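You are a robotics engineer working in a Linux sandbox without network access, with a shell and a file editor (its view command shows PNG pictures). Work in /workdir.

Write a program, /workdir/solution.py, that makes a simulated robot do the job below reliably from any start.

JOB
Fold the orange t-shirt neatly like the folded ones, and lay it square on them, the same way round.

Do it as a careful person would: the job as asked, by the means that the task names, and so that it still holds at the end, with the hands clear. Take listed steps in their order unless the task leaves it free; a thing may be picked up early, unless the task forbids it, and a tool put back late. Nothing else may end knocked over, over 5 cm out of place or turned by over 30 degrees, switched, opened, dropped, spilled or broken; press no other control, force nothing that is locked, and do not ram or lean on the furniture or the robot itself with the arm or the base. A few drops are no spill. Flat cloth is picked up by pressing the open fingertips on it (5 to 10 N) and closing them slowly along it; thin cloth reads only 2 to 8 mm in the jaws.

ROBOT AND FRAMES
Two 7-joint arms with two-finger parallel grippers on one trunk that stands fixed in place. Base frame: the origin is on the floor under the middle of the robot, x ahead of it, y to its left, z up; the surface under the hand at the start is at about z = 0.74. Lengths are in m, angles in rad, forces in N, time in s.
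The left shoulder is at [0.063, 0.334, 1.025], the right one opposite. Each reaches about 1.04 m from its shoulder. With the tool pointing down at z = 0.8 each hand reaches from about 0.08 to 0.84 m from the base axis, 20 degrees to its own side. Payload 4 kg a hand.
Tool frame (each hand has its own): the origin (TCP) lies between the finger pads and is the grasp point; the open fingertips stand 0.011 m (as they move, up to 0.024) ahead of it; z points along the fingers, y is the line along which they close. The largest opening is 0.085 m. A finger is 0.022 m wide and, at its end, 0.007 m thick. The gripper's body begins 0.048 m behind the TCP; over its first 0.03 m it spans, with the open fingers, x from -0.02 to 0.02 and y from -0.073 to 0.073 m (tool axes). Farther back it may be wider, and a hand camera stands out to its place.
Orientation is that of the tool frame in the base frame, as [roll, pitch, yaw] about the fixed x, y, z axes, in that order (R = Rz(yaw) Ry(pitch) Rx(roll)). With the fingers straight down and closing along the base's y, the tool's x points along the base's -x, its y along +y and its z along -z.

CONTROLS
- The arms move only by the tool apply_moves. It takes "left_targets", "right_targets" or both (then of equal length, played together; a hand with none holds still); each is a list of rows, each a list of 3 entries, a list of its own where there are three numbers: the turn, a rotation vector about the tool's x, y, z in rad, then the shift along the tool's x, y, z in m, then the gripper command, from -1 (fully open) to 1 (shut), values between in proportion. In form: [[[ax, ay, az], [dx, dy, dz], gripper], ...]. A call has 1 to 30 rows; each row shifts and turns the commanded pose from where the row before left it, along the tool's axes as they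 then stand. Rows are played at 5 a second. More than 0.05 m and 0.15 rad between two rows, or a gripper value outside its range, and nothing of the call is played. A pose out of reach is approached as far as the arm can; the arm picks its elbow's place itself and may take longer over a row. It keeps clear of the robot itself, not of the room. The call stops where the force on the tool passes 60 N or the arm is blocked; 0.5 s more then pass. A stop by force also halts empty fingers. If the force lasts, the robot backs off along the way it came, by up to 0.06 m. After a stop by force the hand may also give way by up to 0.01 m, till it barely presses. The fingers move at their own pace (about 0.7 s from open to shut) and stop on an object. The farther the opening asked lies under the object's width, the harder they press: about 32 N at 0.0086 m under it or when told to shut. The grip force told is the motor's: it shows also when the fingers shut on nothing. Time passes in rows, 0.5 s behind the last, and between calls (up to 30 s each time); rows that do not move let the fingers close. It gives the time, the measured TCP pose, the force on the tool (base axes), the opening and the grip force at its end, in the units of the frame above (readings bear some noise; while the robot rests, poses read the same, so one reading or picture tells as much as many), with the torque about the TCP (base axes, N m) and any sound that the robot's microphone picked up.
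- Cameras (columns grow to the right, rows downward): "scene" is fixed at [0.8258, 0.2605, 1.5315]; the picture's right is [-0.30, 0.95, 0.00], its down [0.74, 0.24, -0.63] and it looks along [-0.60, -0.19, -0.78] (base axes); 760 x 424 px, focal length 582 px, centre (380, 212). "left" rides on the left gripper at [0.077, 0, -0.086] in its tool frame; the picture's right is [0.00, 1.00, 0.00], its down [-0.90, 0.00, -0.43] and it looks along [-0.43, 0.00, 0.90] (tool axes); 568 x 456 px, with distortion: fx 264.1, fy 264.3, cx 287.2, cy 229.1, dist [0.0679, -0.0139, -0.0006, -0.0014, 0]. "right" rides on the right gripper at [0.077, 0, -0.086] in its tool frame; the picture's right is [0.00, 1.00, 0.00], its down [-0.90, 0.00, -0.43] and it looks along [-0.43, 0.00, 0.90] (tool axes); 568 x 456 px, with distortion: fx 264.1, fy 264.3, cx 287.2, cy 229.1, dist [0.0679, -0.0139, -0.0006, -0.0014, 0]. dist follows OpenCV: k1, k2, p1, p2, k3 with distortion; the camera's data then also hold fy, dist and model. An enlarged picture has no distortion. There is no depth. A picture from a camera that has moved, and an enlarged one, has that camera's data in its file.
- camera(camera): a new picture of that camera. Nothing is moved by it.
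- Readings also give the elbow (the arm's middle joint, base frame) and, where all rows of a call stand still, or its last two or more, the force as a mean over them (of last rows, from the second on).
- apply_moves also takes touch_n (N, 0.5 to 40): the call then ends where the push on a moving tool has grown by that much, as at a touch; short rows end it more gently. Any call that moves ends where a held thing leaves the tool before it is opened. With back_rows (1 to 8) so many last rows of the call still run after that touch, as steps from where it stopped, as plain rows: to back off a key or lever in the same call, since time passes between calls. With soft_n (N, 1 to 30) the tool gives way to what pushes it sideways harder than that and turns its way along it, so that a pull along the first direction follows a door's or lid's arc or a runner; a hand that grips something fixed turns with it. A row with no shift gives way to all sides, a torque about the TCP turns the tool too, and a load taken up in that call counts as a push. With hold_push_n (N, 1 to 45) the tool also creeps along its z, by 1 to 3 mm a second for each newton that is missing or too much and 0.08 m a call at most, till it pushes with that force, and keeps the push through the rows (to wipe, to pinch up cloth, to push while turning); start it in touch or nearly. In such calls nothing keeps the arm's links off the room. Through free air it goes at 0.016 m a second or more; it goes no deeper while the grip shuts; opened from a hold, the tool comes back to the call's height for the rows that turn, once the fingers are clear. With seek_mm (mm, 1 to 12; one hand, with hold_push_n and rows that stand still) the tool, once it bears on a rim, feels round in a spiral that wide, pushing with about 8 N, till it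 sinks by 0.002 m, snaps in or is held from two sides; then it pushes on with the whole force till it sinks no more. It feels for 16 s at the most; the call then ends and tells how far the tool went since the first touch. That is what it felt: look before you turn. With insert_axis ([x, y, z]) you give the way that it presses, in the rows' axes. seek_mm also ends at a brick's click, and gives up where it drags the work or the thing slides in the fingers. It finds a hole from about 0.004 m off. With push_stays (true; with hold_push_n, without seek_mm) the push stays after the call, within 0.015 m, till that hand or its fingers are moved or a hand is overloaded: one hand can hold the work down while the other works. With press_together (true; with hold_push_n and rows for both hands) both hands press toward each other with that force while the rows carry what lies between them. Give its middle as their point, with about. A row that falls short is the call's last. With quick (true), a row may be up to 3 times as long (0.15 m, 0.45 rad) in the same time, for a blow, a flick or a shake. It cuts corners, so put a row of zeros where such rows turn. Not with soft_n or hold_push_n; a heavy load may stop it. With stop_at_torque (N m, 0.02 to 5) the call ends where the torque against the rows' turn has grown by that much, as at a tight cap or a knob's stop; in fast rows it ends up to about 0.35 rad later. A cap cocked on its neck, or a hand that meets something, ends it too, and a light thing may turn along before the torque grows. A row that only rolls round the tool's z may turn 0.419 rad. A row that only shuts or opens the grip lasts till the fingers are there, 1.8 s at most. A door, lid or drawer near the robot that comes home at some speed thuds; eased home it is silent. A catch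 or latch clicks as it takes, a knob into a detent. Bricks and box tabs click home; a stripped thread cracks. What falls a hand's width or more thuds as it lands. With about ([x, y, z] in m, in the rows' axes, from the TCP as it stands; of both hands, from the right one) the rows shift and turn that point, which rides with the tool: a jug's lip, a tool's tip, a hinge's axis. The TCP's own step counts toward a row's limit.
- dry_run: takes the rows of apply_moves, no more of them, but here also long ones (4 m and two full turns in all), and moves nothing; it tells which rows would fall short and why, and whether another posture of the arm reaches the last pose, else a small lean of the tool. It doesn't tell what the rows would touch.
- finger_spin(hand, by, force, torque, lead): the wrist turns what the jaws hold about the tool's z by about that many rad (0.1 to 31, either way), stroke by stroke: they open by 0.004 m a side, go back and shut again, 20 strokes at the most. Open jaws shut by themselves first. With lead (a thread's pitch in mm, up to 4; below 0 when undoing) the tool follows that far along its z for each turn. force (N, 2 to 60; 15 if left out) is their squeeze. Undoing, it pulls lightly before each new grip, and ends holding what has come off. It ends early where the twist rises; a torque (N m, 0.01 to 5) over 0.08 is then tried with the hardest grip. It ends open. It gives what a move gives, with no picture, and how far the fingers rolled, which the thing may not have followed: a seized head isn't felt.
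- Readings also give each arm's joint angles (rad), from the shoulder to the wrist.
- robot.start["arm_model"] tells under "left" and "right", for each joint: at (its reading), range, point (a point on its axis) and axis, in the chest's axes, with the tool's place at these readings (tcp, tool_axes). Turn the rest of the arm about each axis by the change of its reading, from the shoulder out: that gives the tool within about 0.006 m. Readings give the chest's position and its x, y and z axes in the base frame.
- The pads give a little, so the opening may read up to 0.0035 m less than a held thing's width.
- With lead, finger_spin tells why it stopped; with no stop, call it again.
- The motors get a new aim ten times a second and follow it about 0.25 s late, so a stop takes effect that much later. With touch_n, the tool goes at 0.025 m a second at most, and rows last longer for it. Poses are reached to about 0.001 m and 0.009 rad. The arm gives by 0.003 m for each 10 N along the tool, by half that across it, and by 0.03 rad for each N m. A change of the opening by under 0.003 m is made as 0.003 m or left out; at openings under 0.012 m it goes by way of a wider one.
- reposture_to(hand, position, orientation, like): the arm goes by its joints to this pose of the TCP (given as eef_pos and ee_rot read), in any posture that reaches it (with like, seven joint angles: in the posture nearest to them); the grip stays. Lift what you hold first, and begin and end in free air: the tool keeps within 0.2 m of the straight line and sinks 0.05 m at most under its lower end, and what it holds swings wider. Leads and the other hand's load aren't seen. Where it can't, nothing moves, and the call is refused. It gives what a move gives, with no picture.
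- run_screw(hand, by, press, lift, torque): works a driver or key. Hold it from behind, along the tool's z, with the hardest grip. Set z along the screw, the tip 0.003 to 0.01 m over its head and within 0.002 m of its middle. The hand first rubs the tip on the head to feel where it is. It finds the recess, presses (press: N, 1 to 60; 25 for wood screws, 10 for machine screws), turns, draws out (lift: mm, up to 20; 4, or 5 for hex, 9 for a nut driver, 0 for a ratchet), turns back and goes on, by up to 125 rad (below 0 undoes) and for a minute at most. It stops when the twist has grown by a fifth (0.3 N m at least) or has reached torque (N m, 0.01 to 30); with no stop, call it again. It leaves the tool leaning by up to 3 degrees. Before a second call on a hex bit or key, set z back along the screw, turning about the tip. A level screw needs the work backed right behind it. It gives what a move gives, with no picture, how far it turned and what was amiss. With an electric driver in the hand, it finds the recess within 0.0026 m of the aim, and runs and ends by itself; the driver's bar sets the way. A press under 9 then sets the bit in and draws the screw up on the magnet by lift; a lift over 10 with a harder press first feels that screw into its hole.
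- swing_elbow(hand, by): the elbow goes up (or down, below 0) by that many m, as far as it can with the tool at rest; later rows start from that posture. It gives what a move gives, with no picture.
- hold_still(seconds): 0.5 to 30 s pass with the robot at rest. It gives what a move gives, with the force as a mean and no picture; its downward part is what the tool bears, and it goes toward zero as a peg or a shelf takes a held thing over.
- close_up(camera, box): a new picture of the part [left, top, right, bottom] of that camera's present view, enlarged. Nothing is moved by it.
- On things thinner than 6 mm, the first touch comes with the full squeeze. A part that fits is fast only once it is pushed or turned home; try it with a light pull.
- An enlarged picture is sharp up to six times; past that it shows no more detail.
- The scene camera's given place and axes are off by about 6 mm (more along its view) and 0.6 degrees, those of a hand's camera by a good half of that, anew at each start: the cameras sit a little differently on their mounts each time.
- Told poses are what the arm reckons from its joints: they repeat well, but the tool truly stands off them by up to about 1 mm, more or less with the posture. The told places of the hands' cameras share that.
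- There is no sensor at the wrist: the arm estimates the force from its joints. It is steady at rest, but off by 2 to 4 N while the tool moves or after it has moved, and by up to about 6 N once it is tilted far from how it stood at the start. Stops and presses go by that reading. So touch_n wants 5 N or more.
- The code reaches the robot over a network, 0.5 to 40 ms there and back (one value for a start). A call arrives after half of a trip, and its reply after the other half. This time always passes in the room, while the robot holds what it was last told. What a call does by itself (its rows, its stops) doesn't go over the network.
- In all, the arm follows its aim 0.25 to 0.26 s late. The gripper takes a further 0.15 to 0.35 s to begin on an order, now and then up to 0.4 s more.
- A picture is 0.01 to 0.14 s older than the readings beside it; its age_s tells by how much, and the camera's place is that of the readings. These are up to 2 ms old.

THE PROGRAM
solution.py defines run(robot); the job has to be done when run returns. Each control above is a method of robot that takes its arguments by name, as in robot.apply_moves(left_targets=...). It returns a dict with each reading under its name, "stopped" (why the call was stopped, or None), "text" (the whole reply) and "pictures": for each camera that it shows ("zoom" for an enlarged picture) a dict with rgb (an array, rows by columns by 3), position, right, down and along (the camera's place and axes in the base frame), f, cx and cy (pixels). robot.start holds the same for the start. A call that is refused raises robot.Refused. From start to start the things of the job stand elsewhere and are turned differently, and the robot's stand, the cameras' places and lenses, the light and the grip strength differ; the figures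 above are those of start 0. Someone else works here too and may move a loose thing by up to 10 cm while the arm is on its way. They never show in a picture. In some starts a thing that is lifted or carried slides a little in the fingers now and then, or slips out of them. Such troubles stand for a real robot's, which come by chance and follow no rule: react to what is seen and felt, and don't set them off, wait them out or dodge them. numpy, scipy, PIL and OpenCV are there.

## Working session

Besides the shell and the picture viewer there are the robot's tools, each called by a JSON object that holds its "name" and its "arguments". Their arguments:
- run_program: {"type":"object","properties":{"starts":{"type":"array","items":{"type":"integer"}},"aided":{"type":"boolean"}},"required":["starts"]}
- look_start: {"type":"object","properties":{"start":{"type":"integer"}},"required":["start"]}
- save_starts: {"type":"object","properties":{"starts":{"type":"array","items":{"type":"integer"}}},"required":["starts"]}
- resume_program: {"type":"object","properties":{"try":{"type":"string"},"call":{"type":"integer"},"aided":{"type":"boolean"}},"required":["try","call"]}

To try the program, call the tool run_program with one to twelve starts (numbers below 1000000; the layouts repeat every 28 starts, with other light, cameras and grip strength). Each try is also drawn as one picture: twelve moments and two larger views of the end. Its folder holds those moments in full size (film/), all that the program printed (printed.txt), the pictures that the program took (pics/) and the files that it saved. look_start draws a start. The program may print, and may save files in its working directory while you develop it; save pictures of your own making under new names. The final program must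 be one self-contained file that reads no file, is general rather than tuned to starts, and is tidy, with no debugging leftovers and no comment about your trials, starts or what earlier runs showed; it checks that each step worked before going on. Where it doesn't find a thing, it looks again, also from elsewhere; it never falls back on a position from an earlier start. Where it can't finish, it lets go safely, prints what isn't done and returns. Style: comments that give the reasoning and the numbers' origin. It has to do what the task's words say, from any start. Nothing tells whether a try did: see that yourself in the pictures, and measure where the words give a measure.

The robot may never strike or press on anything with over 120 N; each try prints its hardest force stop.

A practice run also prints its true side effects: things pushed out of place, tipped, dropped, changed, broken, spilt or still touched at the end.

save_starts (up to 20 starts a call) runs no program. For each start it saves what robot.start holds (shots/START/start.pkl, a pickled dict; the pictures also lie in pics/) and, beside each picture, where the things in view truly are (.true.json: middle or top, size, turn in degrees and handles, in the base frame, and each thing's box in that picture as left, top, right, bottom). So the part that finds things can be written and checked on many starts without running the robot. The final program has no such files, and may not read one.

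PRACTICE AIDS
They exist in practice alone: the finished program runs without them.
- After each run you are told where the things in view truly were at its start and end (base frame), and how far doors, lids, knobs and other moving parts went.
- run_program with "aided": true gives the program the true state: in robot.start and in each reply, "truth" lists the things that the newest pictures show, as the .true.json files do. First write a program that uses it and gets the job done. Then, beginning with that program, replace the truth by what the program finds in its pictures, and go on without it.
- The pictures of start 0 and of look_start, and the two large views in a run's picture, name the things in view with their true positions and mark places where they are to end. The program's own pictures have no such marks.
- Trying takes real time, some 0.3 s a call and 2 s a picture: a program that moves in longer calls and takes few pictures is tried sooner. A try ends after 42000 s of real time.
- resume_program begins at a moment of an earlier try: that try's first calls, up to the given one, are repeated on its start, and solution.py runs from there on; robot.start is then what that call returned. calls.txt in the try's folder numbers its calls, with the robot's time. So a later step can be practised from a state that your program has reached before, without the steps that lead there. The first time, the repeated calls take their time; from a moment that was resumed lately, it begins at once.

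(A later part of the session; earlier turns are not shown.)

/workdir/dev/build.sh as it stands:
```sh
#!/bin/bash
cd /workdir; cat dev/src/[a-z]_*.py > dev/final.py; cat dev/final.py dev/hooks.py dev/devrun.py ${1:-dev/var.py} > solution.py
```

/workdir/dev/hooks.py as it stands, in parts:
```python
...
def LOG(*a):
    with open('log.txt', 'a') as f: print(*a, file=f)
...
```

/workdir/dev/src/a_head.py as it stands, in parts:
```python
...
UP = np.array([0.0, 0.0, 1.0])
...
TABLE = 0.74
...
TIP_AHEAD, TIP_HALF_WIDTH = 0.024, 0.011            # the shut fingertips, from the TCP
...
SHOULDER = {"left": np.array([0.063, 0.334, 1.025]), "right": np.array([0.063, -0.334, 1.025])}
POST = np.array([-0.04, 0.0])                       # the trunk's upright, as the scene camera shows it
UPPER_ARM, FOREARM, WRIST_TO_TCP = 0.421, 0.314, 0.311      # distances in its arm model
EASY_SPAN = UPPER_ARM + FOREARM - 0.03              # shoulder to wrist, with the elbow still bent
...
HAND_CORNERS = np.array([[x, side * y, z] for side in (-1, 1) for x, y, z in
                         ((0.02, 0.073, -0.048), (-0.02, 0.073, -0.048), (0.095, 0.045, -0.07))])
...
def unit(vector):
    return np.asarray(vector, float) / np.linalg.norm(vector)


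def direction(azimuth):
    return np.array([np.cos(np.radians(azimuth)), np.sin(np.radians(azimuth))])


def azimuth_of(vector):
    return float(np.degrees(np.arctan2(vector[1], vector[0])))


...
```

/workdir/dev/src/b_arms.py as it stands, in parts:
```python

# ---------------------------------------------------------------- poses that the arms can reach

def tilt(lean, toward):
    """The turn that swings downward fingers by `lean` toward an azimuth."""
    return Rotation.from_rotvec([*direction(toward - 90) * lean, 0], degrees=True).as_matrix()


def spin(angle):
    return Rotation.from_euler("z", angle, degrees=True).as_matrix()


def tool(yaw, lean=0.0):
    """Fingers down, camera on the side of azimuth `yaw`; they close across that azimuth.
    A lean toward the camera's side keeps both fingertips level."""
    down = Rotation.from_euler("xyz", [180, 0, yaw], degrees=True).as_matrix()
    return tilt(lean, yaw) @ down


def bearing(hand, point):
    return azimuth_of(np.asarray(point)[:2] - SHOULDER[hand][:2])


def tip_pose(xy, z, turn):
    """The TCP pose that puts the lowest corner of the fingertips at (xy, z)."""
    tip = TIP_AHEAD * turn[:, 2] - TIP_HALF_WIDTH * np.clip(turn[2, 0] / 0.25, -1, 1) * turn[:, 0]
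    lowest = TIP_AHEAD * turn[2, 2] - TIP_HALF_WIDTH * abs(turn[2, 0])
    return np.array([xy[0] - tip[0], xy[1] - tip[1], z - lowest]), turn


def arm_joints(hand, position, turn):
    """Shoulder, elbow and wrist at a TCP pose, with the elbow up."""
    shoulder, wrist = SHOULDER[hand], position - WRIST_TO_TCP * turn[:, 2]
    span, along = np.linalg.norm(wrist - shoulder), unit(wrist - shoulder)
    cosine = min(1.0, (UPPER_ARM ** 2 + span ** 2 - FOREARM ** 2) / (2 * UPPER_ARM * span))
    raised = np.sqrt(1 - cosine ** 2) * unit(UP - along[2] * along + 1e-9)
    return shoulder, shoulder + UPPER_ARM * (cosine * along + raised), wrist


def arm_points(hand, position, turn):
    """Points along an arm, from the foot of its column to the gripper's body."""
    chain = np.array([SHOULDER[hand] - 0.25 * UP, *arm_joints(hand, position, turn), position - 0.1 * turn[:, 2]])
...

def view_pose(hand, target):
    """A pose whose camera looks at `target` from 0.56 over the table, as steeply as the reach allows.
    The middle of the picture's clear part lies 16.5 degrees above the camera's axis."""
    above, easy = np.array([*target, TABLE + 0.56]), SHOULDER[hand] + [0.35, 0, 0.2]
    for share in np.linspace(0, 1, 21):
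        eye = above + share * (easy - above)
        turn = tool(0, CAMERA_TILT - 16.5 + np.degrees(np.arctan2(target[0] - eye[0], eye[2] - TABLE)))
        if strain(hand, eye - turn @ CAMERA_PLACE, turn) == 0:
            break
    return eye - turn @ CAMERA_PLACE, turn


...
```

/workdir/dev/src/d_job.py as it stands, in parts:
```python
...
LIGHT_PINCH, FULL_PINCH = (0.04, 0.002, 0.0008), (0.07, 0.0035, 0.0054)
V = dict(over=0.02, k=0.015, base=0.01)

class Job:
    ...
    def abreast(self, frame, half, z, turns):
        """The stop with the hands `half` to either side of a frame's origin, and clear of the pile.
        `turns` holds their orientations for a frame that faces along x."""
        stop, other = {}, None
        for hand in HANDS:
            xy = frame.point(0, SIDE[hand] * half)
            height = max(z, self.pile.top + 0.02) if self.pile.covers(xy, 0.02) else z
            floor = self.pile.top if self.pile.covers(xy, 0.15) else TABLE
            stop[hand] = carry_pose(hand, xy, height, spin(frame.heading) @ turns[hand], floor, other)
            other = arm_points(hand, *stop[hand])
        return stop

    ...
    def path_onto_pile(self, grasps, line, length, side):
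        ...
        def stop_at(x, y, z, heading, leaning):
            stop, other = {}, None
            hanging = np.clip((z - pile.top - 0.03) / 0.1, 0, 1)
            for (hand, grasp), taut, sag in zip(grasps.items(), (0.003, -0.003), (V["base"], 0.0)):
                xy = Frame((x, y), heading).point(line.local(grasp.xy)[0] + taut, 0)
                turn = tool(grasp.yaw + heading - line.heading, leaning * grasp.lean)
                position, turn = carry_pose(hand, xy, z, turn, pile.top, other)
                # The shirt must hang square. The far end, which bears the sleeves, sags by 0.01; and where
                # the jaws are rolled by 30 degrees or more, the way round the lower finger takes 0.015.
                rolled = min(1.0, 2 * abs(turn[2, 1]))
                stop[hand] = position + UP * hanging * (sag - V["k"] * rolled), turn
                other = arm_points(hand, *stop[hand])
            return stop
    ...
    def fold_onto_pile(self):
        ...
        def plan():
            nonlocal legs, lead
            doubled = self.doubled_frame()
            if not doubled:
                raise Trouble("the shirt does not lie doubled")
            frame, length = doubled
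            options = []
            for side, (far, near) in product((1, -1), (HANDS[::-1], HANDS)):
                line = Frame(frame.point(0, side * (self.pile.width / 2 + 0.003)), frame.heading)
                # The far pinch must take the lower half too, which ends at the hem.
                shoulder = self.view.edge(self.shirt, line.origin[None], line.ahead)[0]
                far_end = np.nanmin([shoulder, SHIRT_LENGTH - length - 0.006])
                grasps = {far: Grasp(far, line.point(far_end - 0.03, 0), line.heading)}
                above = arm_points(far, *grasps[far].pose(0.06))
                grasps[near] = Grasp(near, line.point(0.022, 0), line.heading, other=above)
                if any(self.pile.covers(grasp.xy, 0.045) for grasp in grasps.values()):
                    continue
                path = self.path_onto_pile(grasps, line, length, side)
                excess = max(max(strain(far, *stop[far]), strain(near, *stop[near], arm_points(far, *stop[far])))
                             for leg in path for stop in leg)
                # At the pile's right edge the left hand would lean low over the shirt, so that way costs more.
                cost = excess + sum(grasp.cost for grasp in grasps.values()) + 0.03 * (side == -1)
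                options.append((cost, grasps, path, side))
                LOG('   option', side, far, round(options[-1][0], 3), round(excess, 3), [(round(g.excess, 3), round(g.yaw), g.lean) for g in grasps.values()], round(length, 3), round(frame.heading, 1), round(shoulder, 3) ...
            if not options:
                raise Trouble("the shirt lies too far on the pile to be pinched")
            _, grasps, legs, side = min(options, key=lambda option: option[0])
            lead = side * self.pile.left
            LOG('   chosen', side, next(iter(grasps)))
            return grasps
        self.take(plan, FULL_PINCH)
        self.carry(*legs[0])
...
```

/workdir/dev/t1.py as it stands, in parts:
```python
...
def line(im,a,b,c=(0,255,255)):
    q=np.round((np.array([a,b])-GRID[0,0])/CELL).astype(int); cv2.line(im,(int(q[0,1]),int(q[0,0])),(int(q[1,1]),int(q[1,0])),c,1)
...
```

View /workdir/v/p.jpg

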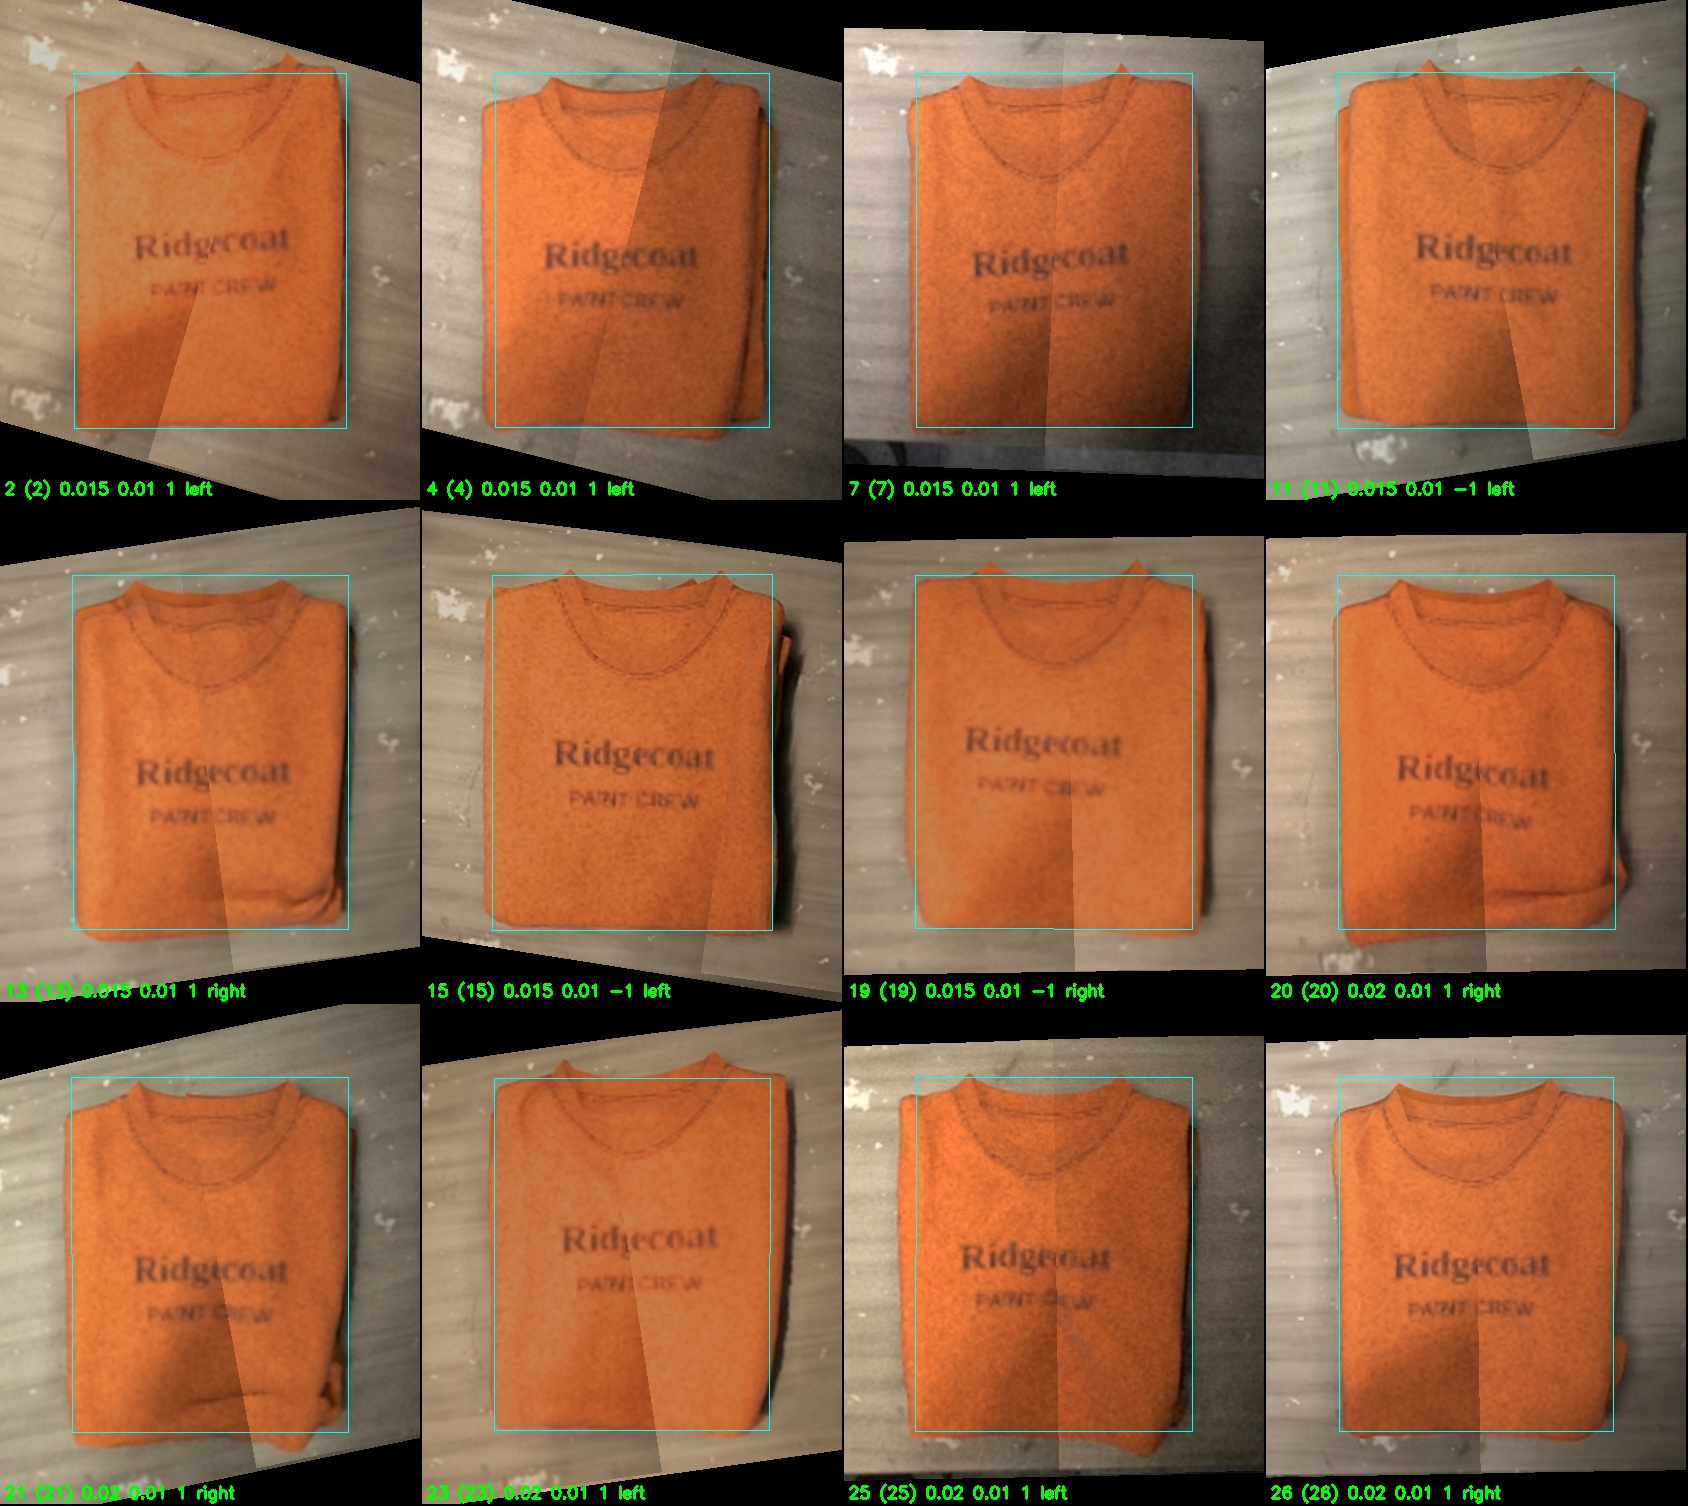

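```bash
cd /workdir; cat dev/hang.py; cat dev/lean.py; python dev/lean.py 030; python dev/hang.py 030 scene 0 13 20 21 26 7 2; cp v/p.jpg v/p1.jpg; python dev/hang.py 030 scene 1 13 20 21 26 7 2; cp v/p.jpg v/p2.jpg
```

```text
# hang.py RUN camera leg(0..2) starts
import sys
exec(open('/workdir/dev/fin.py').read().split("if __name__")[0])
out=[]
for s in sys.argv[4:]:
    fs=sorted(glob.glob(f'/workdir/runs/{sys.argv[1]}_start{s}/pics/*.png'))
    sc=[i for i,f in enumerate(fs) if 'scene' in f][-3:]
    for leg in sys.argv[3].split(','):
      for cam in sys.argv[2].split(','):
        f=fs[sc[int(leg)]+['scene','left','right'].index(cam)]
        im=load(f)['rgb']; im=np.clip((im/255.)**0.7*270,0,255).astype(np.uint8)
        out.append(label(im,f'{s} leg{leg} {cam}'))
save('p.jpg',tile(out,int(os.environ.get('C',3)),int(os.environ.get('H',424))))
# lean.py RUN [starts]: each hand's fingers (in the pile's frame) at the hang, and how the cloth hung
import sys,re,ast,pickle
exec(open('/workdir/dev/fin.py').read().split("if __name__")[0])
from base import Kin
for d in sorted(glob.glob(f'/workdir/runs/{sys.argv[1]}_start*'),key=lambda d:int(d.split('start')[1])):
    s=d.split('start')[1]
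    if len(sys.argv)>2 and s not in sys.argv[2:]: continue
    T=open(d+'/log.txt').read()
    if '>> fold_onto_pile' not in T or 'option' not in T: continue
    st=pickle.load(open(f'/workdir/shots/{int(s)%28}/start.pkl','rb'))
    K={h:Kin(st,h) for h in HANDS}
    pile=pile_from_log(d)
    L=T[T.rindex('>> fold_onto_pile'):]
    if '>> carry' not in L: continue
    L=L[L.index('>> carry'):].split('>> carry')[1].split('\n')
    J=[l for l in L if l.strip().startswith('J ')][-1]; q=dict(zip(HANDS,eval(J.strip()[2:].replace('] [','], ['))))
    m=[re.match(r'(#\d+).* l (\[.*?\]).* r (\[.*?\])',l) for l in L]; m=[x for x in m if x][-1]; P=dict(left=np.array(eval(m[2])),right=np.array(eval(m[3])))
    t=[ast.literal_eval(l.strip()[2:]) for l in L if l.startswith('       T')]
    out=s.rjust(3)
    hs=sorted(HANDS,key=lambda h:-pile.local(P[h][:2])[0]); tips={}
    for h in hs:
        R=K[h].fk(np.array(q[h]))[1]; z=R[:,2]; tips[h]=P[h]+0.024*z
        out+=f" {h[0]} fwd {np.degrees(np.arctan2(z[:2]@pile.ahead,-z[2])):4.0f} side {np.degrees(np.arcsin(z[:2]@pile.left)):4.0f} tip ({pile.local(tips[h][:2])[0]*1000:4.0f},{(tips[h][2]-.779)*1000:4.0f}) |"
    if t:
        t=t[-1]; a=lambda p:pile.local(np.array(p[:2]))[0]*1000; c=t['own_corners']
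        out+=f" neck-slR {a(t['neck'])-a(c[2]):4.0f} neck-slL {a(t['neck'])-a(c[3]):4.0f} neck {a(t['neck']):4.0f} slR {a(c[2]):4.0f} neck below far tip {(tips[hs[0]][2]-t['neck'][2])*1000:4.0f} hemR {a(c[1]):4.0f}"
    print(out)
  2 l fwd   41 side  -52 tip ( 111, 450) | r fwd    6 side   -3 tip (-159, 449) | neck-slR  115 neck-slL  139 neck  176 slR   60 neck below far tip  103 hemR  131
  4 l fwd   30 side  -47 tip ( 125, 441) | r fwd    5 side   -2 tip (-152, 444) | neck-slR  130 neck-slL  131 neck  167 slR   38 neck below far tip  104 hemR  134
  7 l fwd   51 side  -46 tip ( 116, 448) | r fwd    6 side   -1 tip (-155, 450) | neck-slR  107 neck-slL  147 neck  165 slR   59 neck below far tip   88 hemR  139
 11 l fwd   44 side  -20 tip ( 105, 450) | r fwd    8 side    7 tip (-155, 442) | neck-slR  114 neck-slL  106 neck  168 slR   53 neck below far tip   98 hemR   84
 13 r fwd   31 side    3 tip ( 124, 461) | l fwd   31 side  -32 tip (-143, 432) | neck-slR  118 neck-slL  123 neck  158 slR   40 neck below far tip  115 hemR  141
 15 l fwd   32 side  -18 tip ( 116, 453) | r fwd   10 side    7 tip (-151, 447) | neck-slR  106 neck-slL  121 neck  169 slR   64 neck below far tip  105 hemR  138
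 19 r fwd   23 side   12 tip ( 101, 457) | l fwd    8 side   -9 tip (-161, 446) | neck-slR  136 neck-slL  130 neck  181 slR   45 neck below far tip  107 hemR   99
 20 r fwd   15 side   -4 tip ( 120, 455) | l fwd   90 side  -69 tip (-147, 430) | neck-slR  136 neck-slL  115 neck  169 slR   33 neck below far tip  102 hemR  143
 21 r fwd   17 side   -0 tip ( 112, 456) | l fwd   51 side  -50 tip (-152, 430) | neck-slR  105 neck-slL  128 neck  173 slR   68 neck below far tip  105 hemR  134
 23 l fwd   56 side  -39 tip ( 112, 452) | r fwd    7 side    1 tip (-155, 458) | neck-slR  105 neck-slL  138 neck  167 slR   63 neck below far tip   98 hemR  112
 25 l fwd   49 side  -36 tip ( 112, 448) | r fwd    6 side    1 tip (-156, 451) | neck-slR  126 neck-slL  130 neck  154 slR   28 neck below far tip   99 hemR   87
 26 r fwd   26 side   -5 tip ( 118, 455) | l fwd   35 side  -52 tip (-150, 426) | neck-slR   96 neck-slL  111 neck  162 slR   66 neck below far tip   97 hemR  149
```

View /workdir/v/p1.jpg

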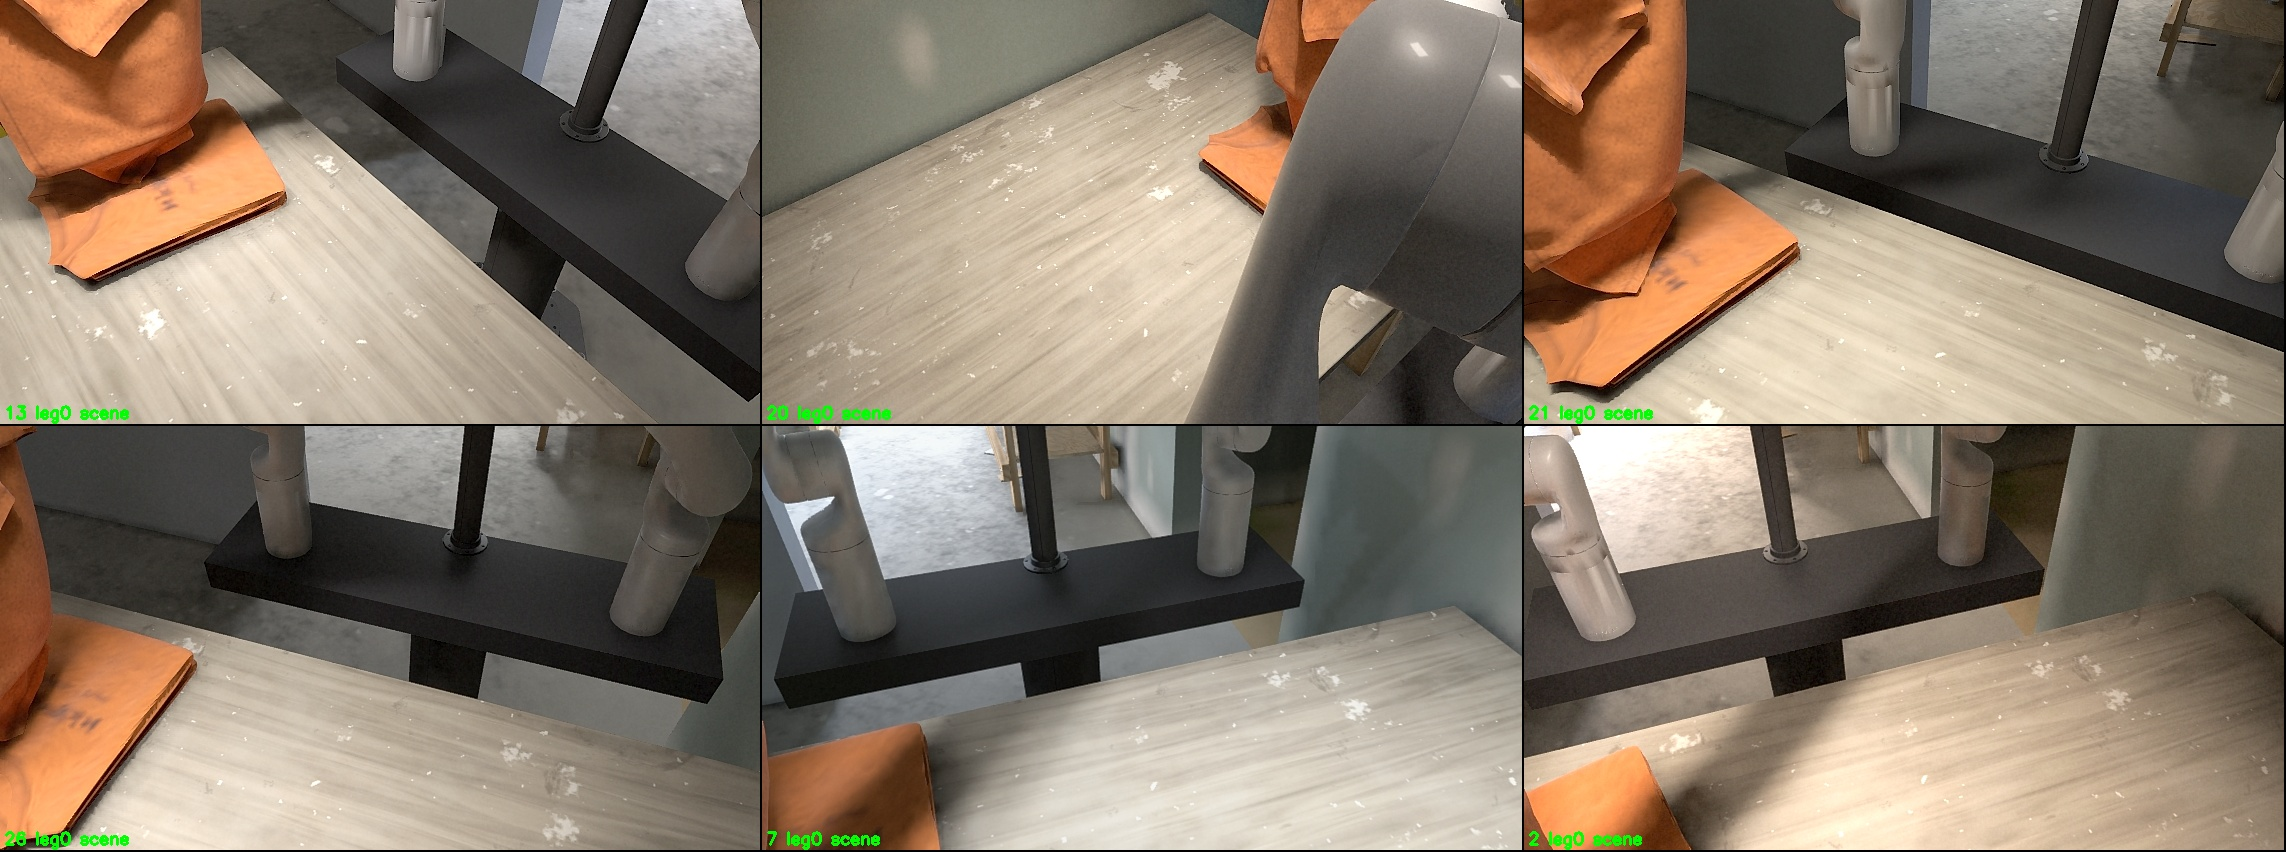

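View /workdir/v/p2.jpg

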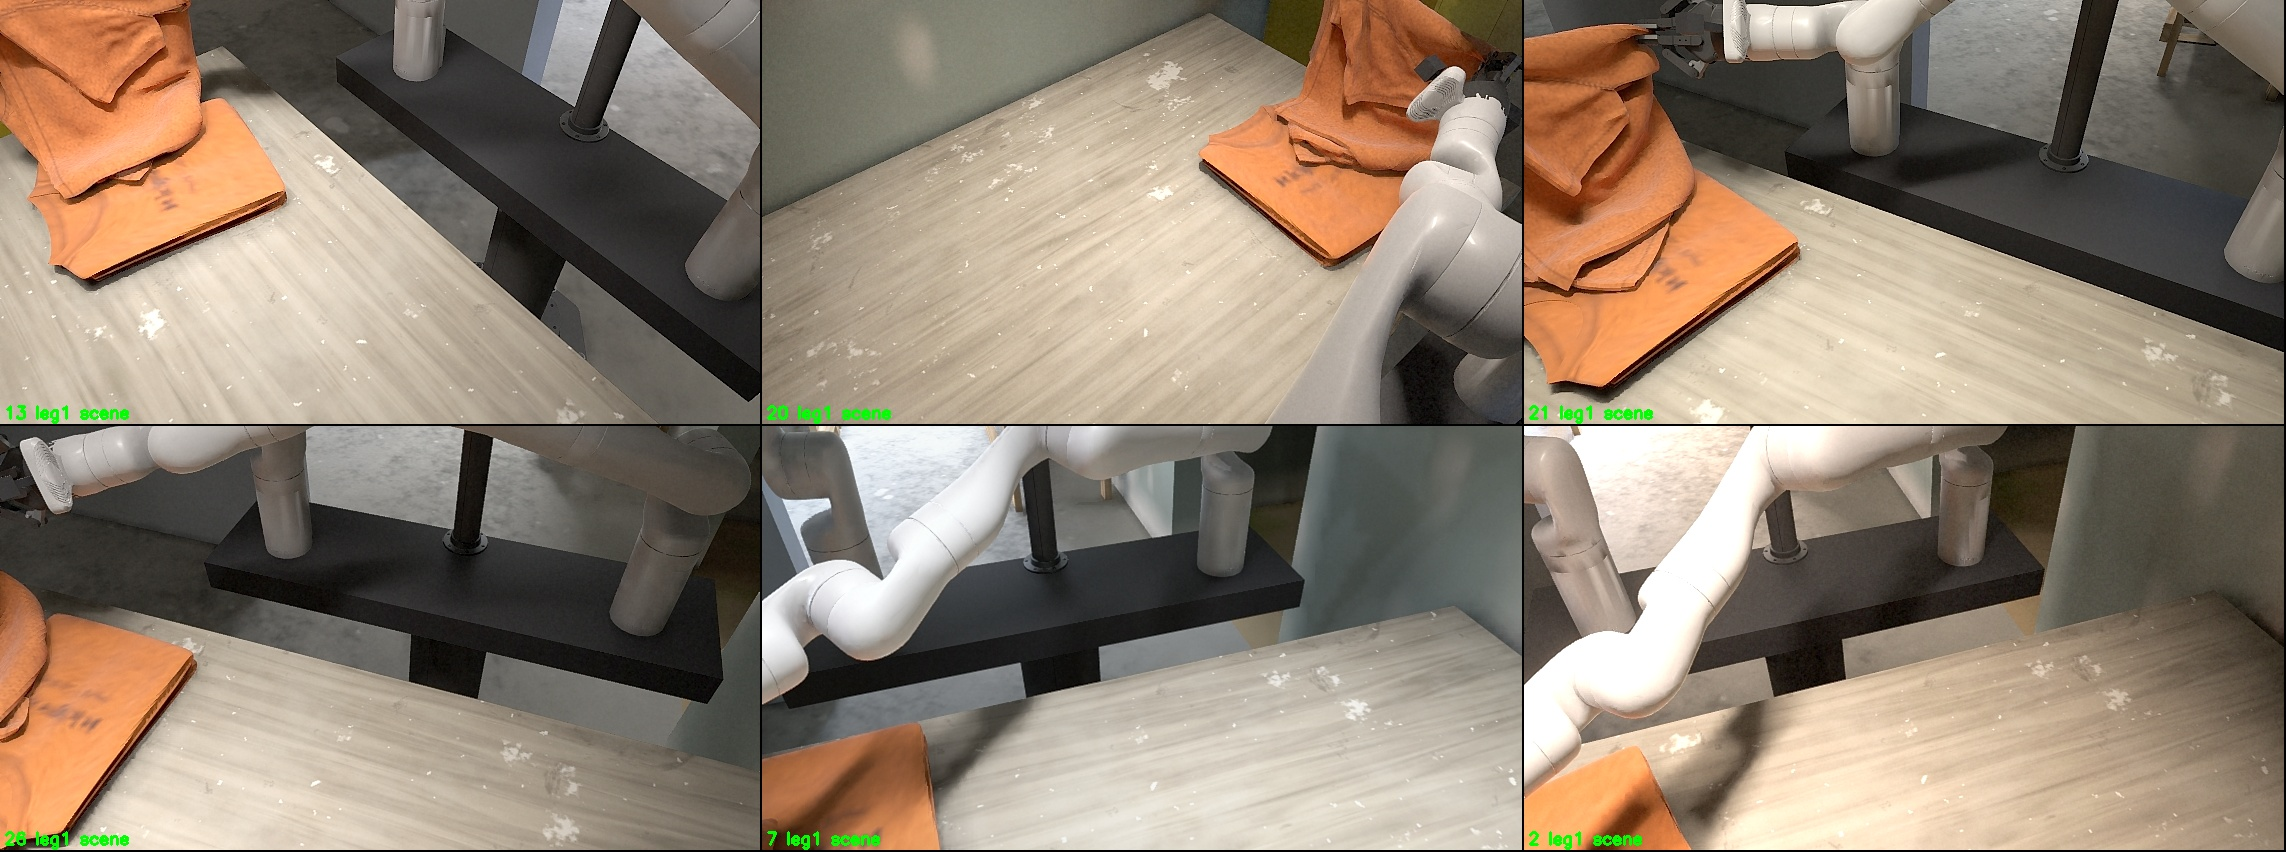

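```bash
cd /workdir/dev; cat mock2.py mockall.sh; mkdir -p old/src_030; cp src/*.py old/src_030/; grep -h "grasps\|chosen" ../runs/030_start*/log.txt | grep -A1 chosen | grep -v "^--" | paste - - | cut -c1-200
```

```text
"""Kinematics and drawn pictures: catches exceptions, unreachable rows and arms too near each other."""
import sys, os, pickle, json, glob, importlib.util, time
sys.path.insert(0, '/workdir/dev')
import numpy as np, cv2
from scipy.spatial.transform import Rotation as Rot
from base import Kin, HANDS, LAY
from mock import Mock
HALF = [(0, .0685), (-.025, .10), (-.034, .143), (-.075, .235), (-.2, .29), (-.28, .27), (-.28, .237), (-.687, .22)]
def shirt(lo=-1, hi=1):
    p = [(-.02, 0), (-.015, .04)] + HALF
    p = np.array(p + [(a, -b) for a, b in p[::-1]]); p[:, 1] = p[:, 1].clip(lo, hi); return p
def place(p, o, a):
    c, s = np.cos(np.radians(a)), np.sin(np.radians(a)); return np.asarray(p) @ np.array([[c, s], [-s, c]]) + o
class M(Mock):
    def __init__(self, s):
        super().__init__(s); L = LAY[int(s) % 28]; self.k = 0; self.held = False; self.gap = (9,)
        self.xe = min((0.22, 0.27, 0.32, 0.37), key=lambda x: abs(L['c'][0] - 0.255 - x)); self.xe = min(self.xe, L['c'][0] - 0.24)
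        q = shirt(-.138, .138); q[:, 0] = q[:, 0].clip(-.356, 1) + .178; self.pile = place(q, L['p'], L['yaw'] + 90)
        self.cloth = place([(.17, .07), (.15, 0), (.17, -.07), (.14, -.19), (.07, -.2), (.06, -.11), (-.23, -.04), (-.15, .1), (-.07, .1), (-.07, .18), (.12, .15)], L['c'], 0)
        rng = np.random.default_rng(0); self.tex = cv2.GaussianBlur(rng.normal(1, .5, (700, 1000)).astype(np.float32), (0, 0), 2)
    def apply_moves(self, left_targets=None, right_targets=None, **kw):
        n = len(left_targets or right_targets)
        for i in range(n):
            if i == 0: P = {h: self.K[h].fk(self.q[h])[:2] for h in HANDS}; worst = {}
            for h, rows in zip(HANDS, (left_targets, right_targets)):
                if not rows: continue
                a, d, g = rows[i]; p, R = P[h]
                assert np.linalg.norm(d) <= (0.15 if kw.get('quick') else 0.05) and np.linalg.norm(a) <= 0.15 and -1 <= g <= 1 and n <= 30
                P[h] = p + R @ d, R @ Rot.from_rotvec(a).as_matrix()
                self.q[h], e = self.K[h].ik(*P[h], self.q[h], margin=0.0, iters=25)
                if e > max(0.003, worst.get(h, (0,))[0]): worst[h] = (round(e, 3), i, np.round(P[h][0], 3), np.round(self.q[h], 2))
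                self.w[h] = max(0.006, (1 - g) / 2 * 0.085)
            pts = []
            for h in HANDS:
                p, R, _, pt = self.K[h].fk(self.q[h]); c = np.array([pt[1], pt[3], pt[5], p - 0.15 * R[:, 2]]); pts.append(np.linspace(c[:-1], c[1:], 10).reshape(-1, 3))
            self.gap = min(self.gap, (round(np.linalg.norm(pts[0][:, None] - pts[1], axis=2).min(), 3), self.n + 1))
            shut = self.w["left"] < 0.007
            if self.held and not shut: self.release(P)
            self.held = shut
        for h in worst: print('  SHORT call', self.n + 1, 'phase', self.k, h, *worst[h])
        self.t += 0.2 * n + 0.5
        return self.reply()
    def release(self, P):
        self.k += 1; l, r = (P[h][0] + 0.02 * P[h][1][:, 2] for h in HANDS); m = (l + r)[:2] / 2
        if self.k == 1: self.cloth = place([(0, .225), (0, -.225), (.5, -.28), (.5, .28)], (self.xe + .1, m[1]), 2)
        if self.k == 2: self.o = m + (0.667, 0); self.cloth = place(shirt(), self.o, 0)
        if self.k == 3: q = shirt(); q[:, 0] = q[:, 0].clip(-.356, 1); self.cloth = place(q, m + (0.34, 0), 0)
        if self.k == 4: self.cloth = self.pile
        print('   release', self.k, np.round(l, 3), np.round(r, 3), 't', round(self.t)) if os.environ.get('V') else 0
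    def camera(self, camera):
        r = self.reply(); base = self.start['pictures'][camera]
        if camera == 'scene': r['pictures'] = {camera: base}; return r
        p, R = self.K[camera].fk(self.q[camera])[:2]
        pic = dict(dist=np.zeros(5), f=264.0, cx=284.0, cy=228.0, position=p + R @ [.077, 0, -.086], right=R[:, 1], down=R @ [-.9026, 0, -.4305], along=R @ [-.4305, 0, .9026])
        u, v = np.meshgrid(np.arange(568) + .5, np.arange(456) + .5)
        ray = ((u - 284) / 264)[..., None] * pic['right'] + ((v - 228) / 264)[..., None] * pic['down'] + pic['along']
        def look(z, img):
            h = pic['position'] + ray * ((z - pic['position'][2]) / np.minimum(ray[..., 2:], -1e-3))
            return cv2.remap(img, ((h[..., 1] + 1) / .002).astype(np.float32), (h[..., 0] / .002).astype(np.float32), cv2.INTER_LINEAR)
        def poly(q): m = np.zeros((700, 1000), np.float32); cv2.fillPoly(m, [np.round(np.c_[(q[:, 1] + 1), q[:, 0]] / .002).astype(np.int32)], 1); return m
        tab = poly(np.array([(self.xe, -1), (self.xe + .815, -1), (self.xe + .815, 1), (self.xe, 1)]))
        im = 60 + look(.74, tab)[..., None] * np.array([105, 90, 70.]); o = np.array([220, 115, 55.])
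        a = look(.742, poly(self.cloth) * tab)[..., None]; im = im * (1 - a) + a * o
        a = look(.772, poly(self.pile))[..., None]; im = im * (1 - a) + a * o * look(.772, self.tex)[..., None]
        pic['rgb'] = im.clip(0, 255).astype(np.uint8); r['pictures'] = {camera: pic}; return r
if __name__ == '__main__':
    os.makedirs('/tmp/mock', exist_ok=True); os.chdir('/tmp/mock')
    spec = importlib.util.spec_from_file_location('sol', '/workdir/solution.py'); m = importlib.util.module_from_spec(spec); spec.loader.exec_module(m)
    for s in sys.argv[1:]:
        open('log.txt', 'w'); r = M(s); t = time.time(); m.run(r); print('start', s, 'time', round(r.t), 'calls', r.n, 'releases', r.k, 'gap', r.gap, 'cpu', round(time.time() - t))
#!/bin/bash
cd /workdir/dev
run(){ for s in "$@"; do mkdir -p /tmp/m$s; sed "s#/tmp/mock#/tmp/m$s#g" mock2.py > /tmp/m$s/m.py; echo "$(python /tmp/m$s/m.py $s 2>&1 | grep -v 'does not cover' | grep -v 'call 37' | sed 's/np.float64//g' | cut -c1-150 | tr '\n' ' ') $(grep -E 'option|chosen' /tmp/m$s/log.txt | sed 's/np.float64//g; s/\].*//' | cut -c10-70 | tr '\n' ' ')"; done; }
(run $(seq 0 13) > /tmp/a.txt &  run $(seq 14 27) > /tmp/b.txt; wait); cat /tmp/a.txt /tmp/b.txt
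   chosen -1 left	   grasps {'left': ([0.706, 0.165], -1, 0, 0.0), 'right': ([0.449, 0.168], 5, 18, 0.0)}
   chosen 1 right	   grasps {'right': ([0.687, 0.204], 6, 30, 0.0), 'left': ([0.421, 0.206], 0, 12, 0.0)}
   chosen -1 left	   grasps {'left': ([0.673, 0.264], 0, 0, 0.0), 'right': ([0.41, 0.262], 12, 3, 0.0)}
   chosen -1 right	   grasps {'right': ([0.544, 0.216], 0, 12, 0.0), 'left': ([0.293, 0.216], 0, 0, 0.0)}
   chosen 1 left	   grasps {'left': ([0.665, 0.222], -1, 0, 0.0), 'right': ([0.408, 0.228], -1, 3, 0.0)}
   chosen 1 right	   grasps {'right': ([0.582, 0.072], 0, 0, 0.0), 'left': ([0.32, 0.074], 0, 0, 0.0)}
   chosen 1 right	   grasps {'right': ([0.562, 0.13], 0, 0, 0.0), 'left': ([0.303, 0.13], 0, 0, 0.0)}
   chosen 1 left	   grasps {'left': ([0.572, 0.203], 0, 0, 0.0), 'right': ([0.313, 0.203], 0, 0, 0.0)}
   chosen 1 left	   grasps {'left': ([0.681, 0.258], 0, 0, 0.0), 'right': ([0.419, 0.258], 24, 21, 0.0)}
   chosen 1 right	   grasps {'right': ([0.678, 0.079], 0, 12, 0.0), 'left': ([0.415, 0.079], 0, 0, 0.0)}
   chosen 1 left	   grasps {'left': ([0.572, 0.217], 0, 0, 0.0), 'right': ([0.307, 0.217], 0, 0, 0.0)}
   chosen 1 left	   grasps {'left': ([0.68, 0.172], 0, 0, 0.0), 'right': ([0.415, 0.172], 0, 3, 0.0)}
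```

```bash
cd /workdir; grep -v "^       [JT]" runs/030_start21/log.txt | cut -c1-150 | awk '{print}' | sed -n 1,175p | cut -c1-60 | paste - - - | column -t -s$'\t' | cut -c1-190
```

```text
bash: column: command not found
```

```bash
cd /workdir/dev; python - <<'E'
import re
p='src/b_arms.py'; s=open(p).read()
a=s.index('# ---------------------------------------------------------------- poses that'); b=s.index('def view_pose')
new='''# ---------------------------------------------------------------- poses that the arms can reach
# A pose is (position, turn), the turn as a matrix. These functions also take stacks of poses.

def rotation(axis, angle):
    return Rotation.from_rotvec(np.asarray(angle)[..., None] * axis, degrees=True).as_matrix()


def tilt(lean, toward):
    """The turn that swings downward fingers by `lean` toward an azimuth."""
    return rotation(np.insert(direction(toward - 90), 2, 0, -1), lean)


def tool(yaw, lean=0.0):
    """Fingers down, camera on the side of azimuth `yaw`; they close across that azimuth.
    A lean toward the camera's side keeps both fingertips level."""
    return tilt(lean, yaw) @ rotation(UP, yaw) @ np.diag([1.0, -1.0, -1.0])


def bearing(hand, point):
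    return azimuth_of(np.asarray(point)[:2] - SHOULDER[hand][:2])


def tip_pose(xy, z, turn):
    """The TCP pose that puts the lowest corner of the fingertips at (xy, z)."""
    width, fingers = turn[..., 0], turn[..., 2]
    tip = TIP_AHEAD * fingers - TIP_HALF_WIDTH * np.clip(width[..., 2:] / 0.25, -1, 1) * width
    tip[..., 2] = TIP_AHEAD * fingers[..., 2] - TIP_HALF_WIDTH * abs(width[..., 2])
    return np.insert(np.asarray(xy, float), 2, z, -1) - tip, turn


def arm_joints(hand, position, turn):
    """Shoulder, elbow and wrist at a TCP pose, with the elbow up."""
    shoulder, wrist = SHOULDER[hand], position - WRIST_TO_TCP * turn[..., 2]
    span, along = np.linalg.norm(wrist - shoulder, axis=-1, keepdims=True), unit(wrist - shoulder)
    cosine = np.minimum(1.0, (UPPER_ARM ** 2 + span ** 2 - FOREARM ** 2) / (2 * UPPER_ARM * span))
    raised = np.sqrt(1 - cosine ** 2) * unit(UP - along[..., 2:] * along + 1e-9)
    return np.broadcast_arrays(shoulder, shoulder + UPPER_ARM * (cosine * along + raised), wrist)


def arm_points(hand, position, turn):
    """Points along an arm, from the foot of its column to the gripper's body."""
    joints = arm_joints(hand, position, turn)
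    chain = np.array([joints[0] - 0.25 * UP, *joints, position - 0.1 * turn[..., 2]])
    return np.concatenate(np.linspace(chain[:-1], chain[1:], 8))


def strain(hand, position, turn, other=None):
    """How far a pose lies outside the arm's easy range; 0 inside it. The wrist can be 0.245 to
    0.735 from the shoulder and bend by 2.04 rad; near those limits rows fall short. Links are
    0.09 thick, so their axes keep 0.15 from the post and 0.125 from `other`, the other arm's points."""
    shoulder, elbow, wrist = arm_joints(hand, position, turn)
    span = np.linalg.norm(wrist - shoulder, axis=-1)
    bend = np.arccos(np.clip((unit(wrist - elbow) * turn[..., 2]).sum(-1), -1, 1))
    points = arm_points(hand, position, turn)
    excess = [0 * span, span - EASY_SPAN, 0.28 - span, 0.2 * (bend - 1.85),
              0.15 - np.linalg.norm(points[..., :2] - POST, axis=-1).min(0)]
    if other is not None:
        excess.append(0.125 - cdist(other, points.reshape(-1, 3)).min(0).reshape(points.shape[:-1]).min(0))
    return np.max(excess, 0)


def carry_pose(hand, xy, z, turn, floor=TABLE, other=None, ridge=None):
    """Fingertips at (xy, z), leaning from `turn` no more than the reach asks for, and raised where
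    the leaning body or camera would come within 10 mm of the floor. With `ridge`, the azimuth of
    a fold that the hand holds, it rather rolls about that fold than tips it."""
    if ridge is None:
        leans = tilt(sorted(range(-30, 91, 2), key=abs), np.clip(bearing(hand, xy), -70, 70))
    else:
        roll, pitch = np.transpose(sorted(product(range(-84, 85, 3), range(-45, 61, 3)),
                                          key=lambda lean: lean[0] ** 2 + V["w"] * lean[1] ** 2))
        leans = tilt(roll, ridge + 90) @ tilt(pitch, ridge)
    positions, turns = tip_pose(xy, z, leans @ turn)
    positions[:, 2] = np.maximum(positions[:, 2], floor + 0.01 - (turns[:, 2] @ HAND_CORNERS.T).min(1))
    first = np.argmin(strain(hand, positions, turns, other))
    return positions[first], turns[first]


def hover_pose(hand, xy, z, turn, other=None):
    """Fingertips at height z over xy, or drawn back toward the shoulder till the arm is at ease."""
    positions, _ = tip_pose(xy - np.arange(0, 0.3, 0.02)[:, None] * direction(bearing(hand, xy)), z, turn)
    return positions[np.argmin(strain(hand, positions, turn, other))], turn


class Grasp:
    """How a hand pinches at a place on the table: with the yaw asked for, or as near it as the reach
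    and `other`, the other arm's points, allow."""

    def __init__(self, hand, xy, yaw, other=None):
        self.xy = np.asarray(xy, float)
        # Leaning back by more than 18 degrees brings the camera down to the table. Half a turn
        # closes the same way, so it costs little; the last joint allows 150 degrees each way.
        awkward, change, lean = np.transpose(sorted(
            (((change + 90) % 180 - 90) ** 2 + 0.1 * change ** 2 + 0.5 * lean ** 2, change, lean)
            for change in range(-180, 180, 6) for lean in range(-18, 61, 3)
            if abs(yaw + change - bearing(hand, xy)) < 150))
        turns = tool(yaw + change, lean)
        excess = strain(hand, *tip_pose(xy, TABLE + (0.03 if other is None else 0.06), turns), other)
        first = np.argmin(excess)
        self.excess, self.yaw, self.lean, self.turn = excess[first], yaw + change[first], lean[first], turns[first]
        self.cost = self.excess + 2e-5 * awkward[first]     # 30 degrees of yaw weigh as 0.02 of strain

    def pose(self, height, shift=0.0):
        """`height` over the place, and `shift` along the fingers' width."""
        return tip_pose(self.xy + shift * direction(self.yaw), TABLE + height, self.turn)


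'''
s=s[:a]+new+s[b:]
open(p,'w').write(s)
p='src/a_head.py'; s=open(p).read()
s=s.replace("return np.asarray(vector, float) / np.linalg.norm(vector)","return vector / np.linalg.norm(vector, axis=-1, keepdims=True)")
s=s.replace("return np.array([np.cos(np.radians(azimuth)), np.sin(np.radians(azimuth))])","return np.stack([np.cos(np.radians(azimuth)), np.sin(np.radians(azimuth))], -1)")
s=s.replace("from scipy.spatial.transform","from scipy.spatial.distance import cdist\nfrom scipy.spatial.transform")
open(p,'w').write(s)
p='src/d_job.py'; s=open(p).read()
s=s.replace("spin(frame.heading) @ turns[hand]","rotation(UP, frame.heading) @ turns[hand]")
s=s.replace("V = dict(over=0.02, k=0.015, base=0.01)","V = dict(over=0.02, k=0.015, base=0.01, w=25, keep=1, far=1)")
s=s.replace('''                turn = tool(grasp.yaw + heading - line.heading, leaning * grasp.lean)
                position, turn = carry_pose(hand, xy, z, turn, pile.top, other)
''','''                new = V["far"] or other is not None
                turn = tool(grasp.yaw + heading - line.heading, (1 if new else leaning) * grasp.lean)
                position, turn = carry_pose(hand, xy, z, turn, pile.top, other, heading if new else None)
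''')
s=s.replace('''            LOG('   chosen', side, next(iter(grasps)))
''','''            LOG('   chosen', side, next(iter(grasps)))
            for h, g in grasps.items(): LOG('   lean', h, g.lean, round(g.yaw), *[' '.join('%d/%d' % (np.degrees(np.arctan2(st[h][1][:2, 2] @ self.pile.left, -st[h][1][2, 2])), np.degrees(np.arcsin(st[h][1][:2, 2] @ self.pile.ahead))) for st in leg) + ' |' for leg in legs])
''')
open(p,'w').write(s)
E
grep -n "spin(" src/*.py
cat > var.py <<'E'
def setup(robot): pass
def vary(v): LOG('variant', v, V['w'], V['far'])
E
./build.sh; time python mock2.py 21; grep "lean\|option\|chosen" /tmp/mock/log.txt | sed 's/np.float64//g'; python mock2.py 7; grep "lean\|option\|chosen" /tmp/mock/log.txt | sed 's/np.float64//g'
```

```text
Not done: the shirt lies on the pile, but does not cover it.
start 21 time 192 calls 135 releases 4 gap (np.float64(0.133), 117) cpu 11
   option 1 right 0.0 0.0 [((0.0), 0, (0.0)), ((0.0), 0, (0.0))] 0.355 0.0 0.324
   option 1 left 0.056 0.056 [((0.0), 0, (0.0)), ((0.0), 0, (0.0))] 0.355 0.0 0.324
   option -1 right 0.032 0.002 [((0.0), 0, (0.0)), ((0.0), 0, (0.0))] 0.355 0.0 0.324
   option -1 left 0.066 0.036 [((0.0), 0, (3.0)), ((0.0), 0, (0.0))] 0.355 0.0 0.324
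   chosen 1 right
   lean right 0.0 0 0/0 0/0 0/0 5/-1 14/-3 17/-2 21/0 33/1 51/2 42/8 48/11 36/14 -36/14 | -32/12 -27/6 -14/2 -9/0 0/0 0/0 | 0/0 0/0 0/0 0/0 0/0 0/0 0/0 |
   lean left 0.0 0 0/0 0/0 0/0 0/0 0/0 0/0 -8/1 -23/1 -39/2 -45/3 -51/3 -53/3 -69/-2 | -65/0 -63/-3 -56/0 -59/0 -63/3 -63/3 | -53/3 -42/3 -36/0 -27/0 -17/0 -12/0 -3/0 |
  SHORT call 37 phase 1 right 0.004 5 [ 0.955 -0.169  0.846] [ 0.18  1.45  0.25  0.03 -0.26  1.06 -1.74]
Not done: the shirt lies on the pile, but does not cover it.
start 7 time 180 calls 132 releases 4 gap (np.float64(0.125), 106) cpu 15
   option 1 right 0.011 0.004 [((0.0), 6, (24.0)), ((0.0), 0, (6.0))] 0.355 0.0 0.324
   option 1 left 0.007 0.007 [((0.0), 0, (0.0)), ((0.0), 0, (0.0))] 0.355 0.0 0.324
   option -1 right 0.035 0.005 [((0.0), 0, (0.0)), ((0.0), 0, (0.0))] 0.355 0.0 0.324
   option -1 left 0.031 0.0 [((0.0), 0, (12.0)), ((0.0), 0, (0.0))] 0.355 0.0 0.324
   chosen 1 left
   lean left 0.0 0 0/0 0/0 -11/0 -24/1 -39/1 -45/1 -51/1 -57/2 -62/3 -69/2 -77/3 -77/5 -83/3 | -83/3 -83/6 -81/11 -81/17 -83/33 -83/33 | -83/14 -77/5 -60/5 -54/3 -45/3 -39/3 -33/0 |
   lean right 0.0 0 5/0 5/0 0/0 0/0 0/0 0/0 0/0 5/0 12/2 0/6 0/6 0/6 0/6 | 0/3 0/0 0/0 0/0 0/0 0/0 | 0/0 0/0 0/0 0/0 0/0 0/0 0/0 |
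real	0m11.709s
user	0m12.008s
sys	0m0.502s
```

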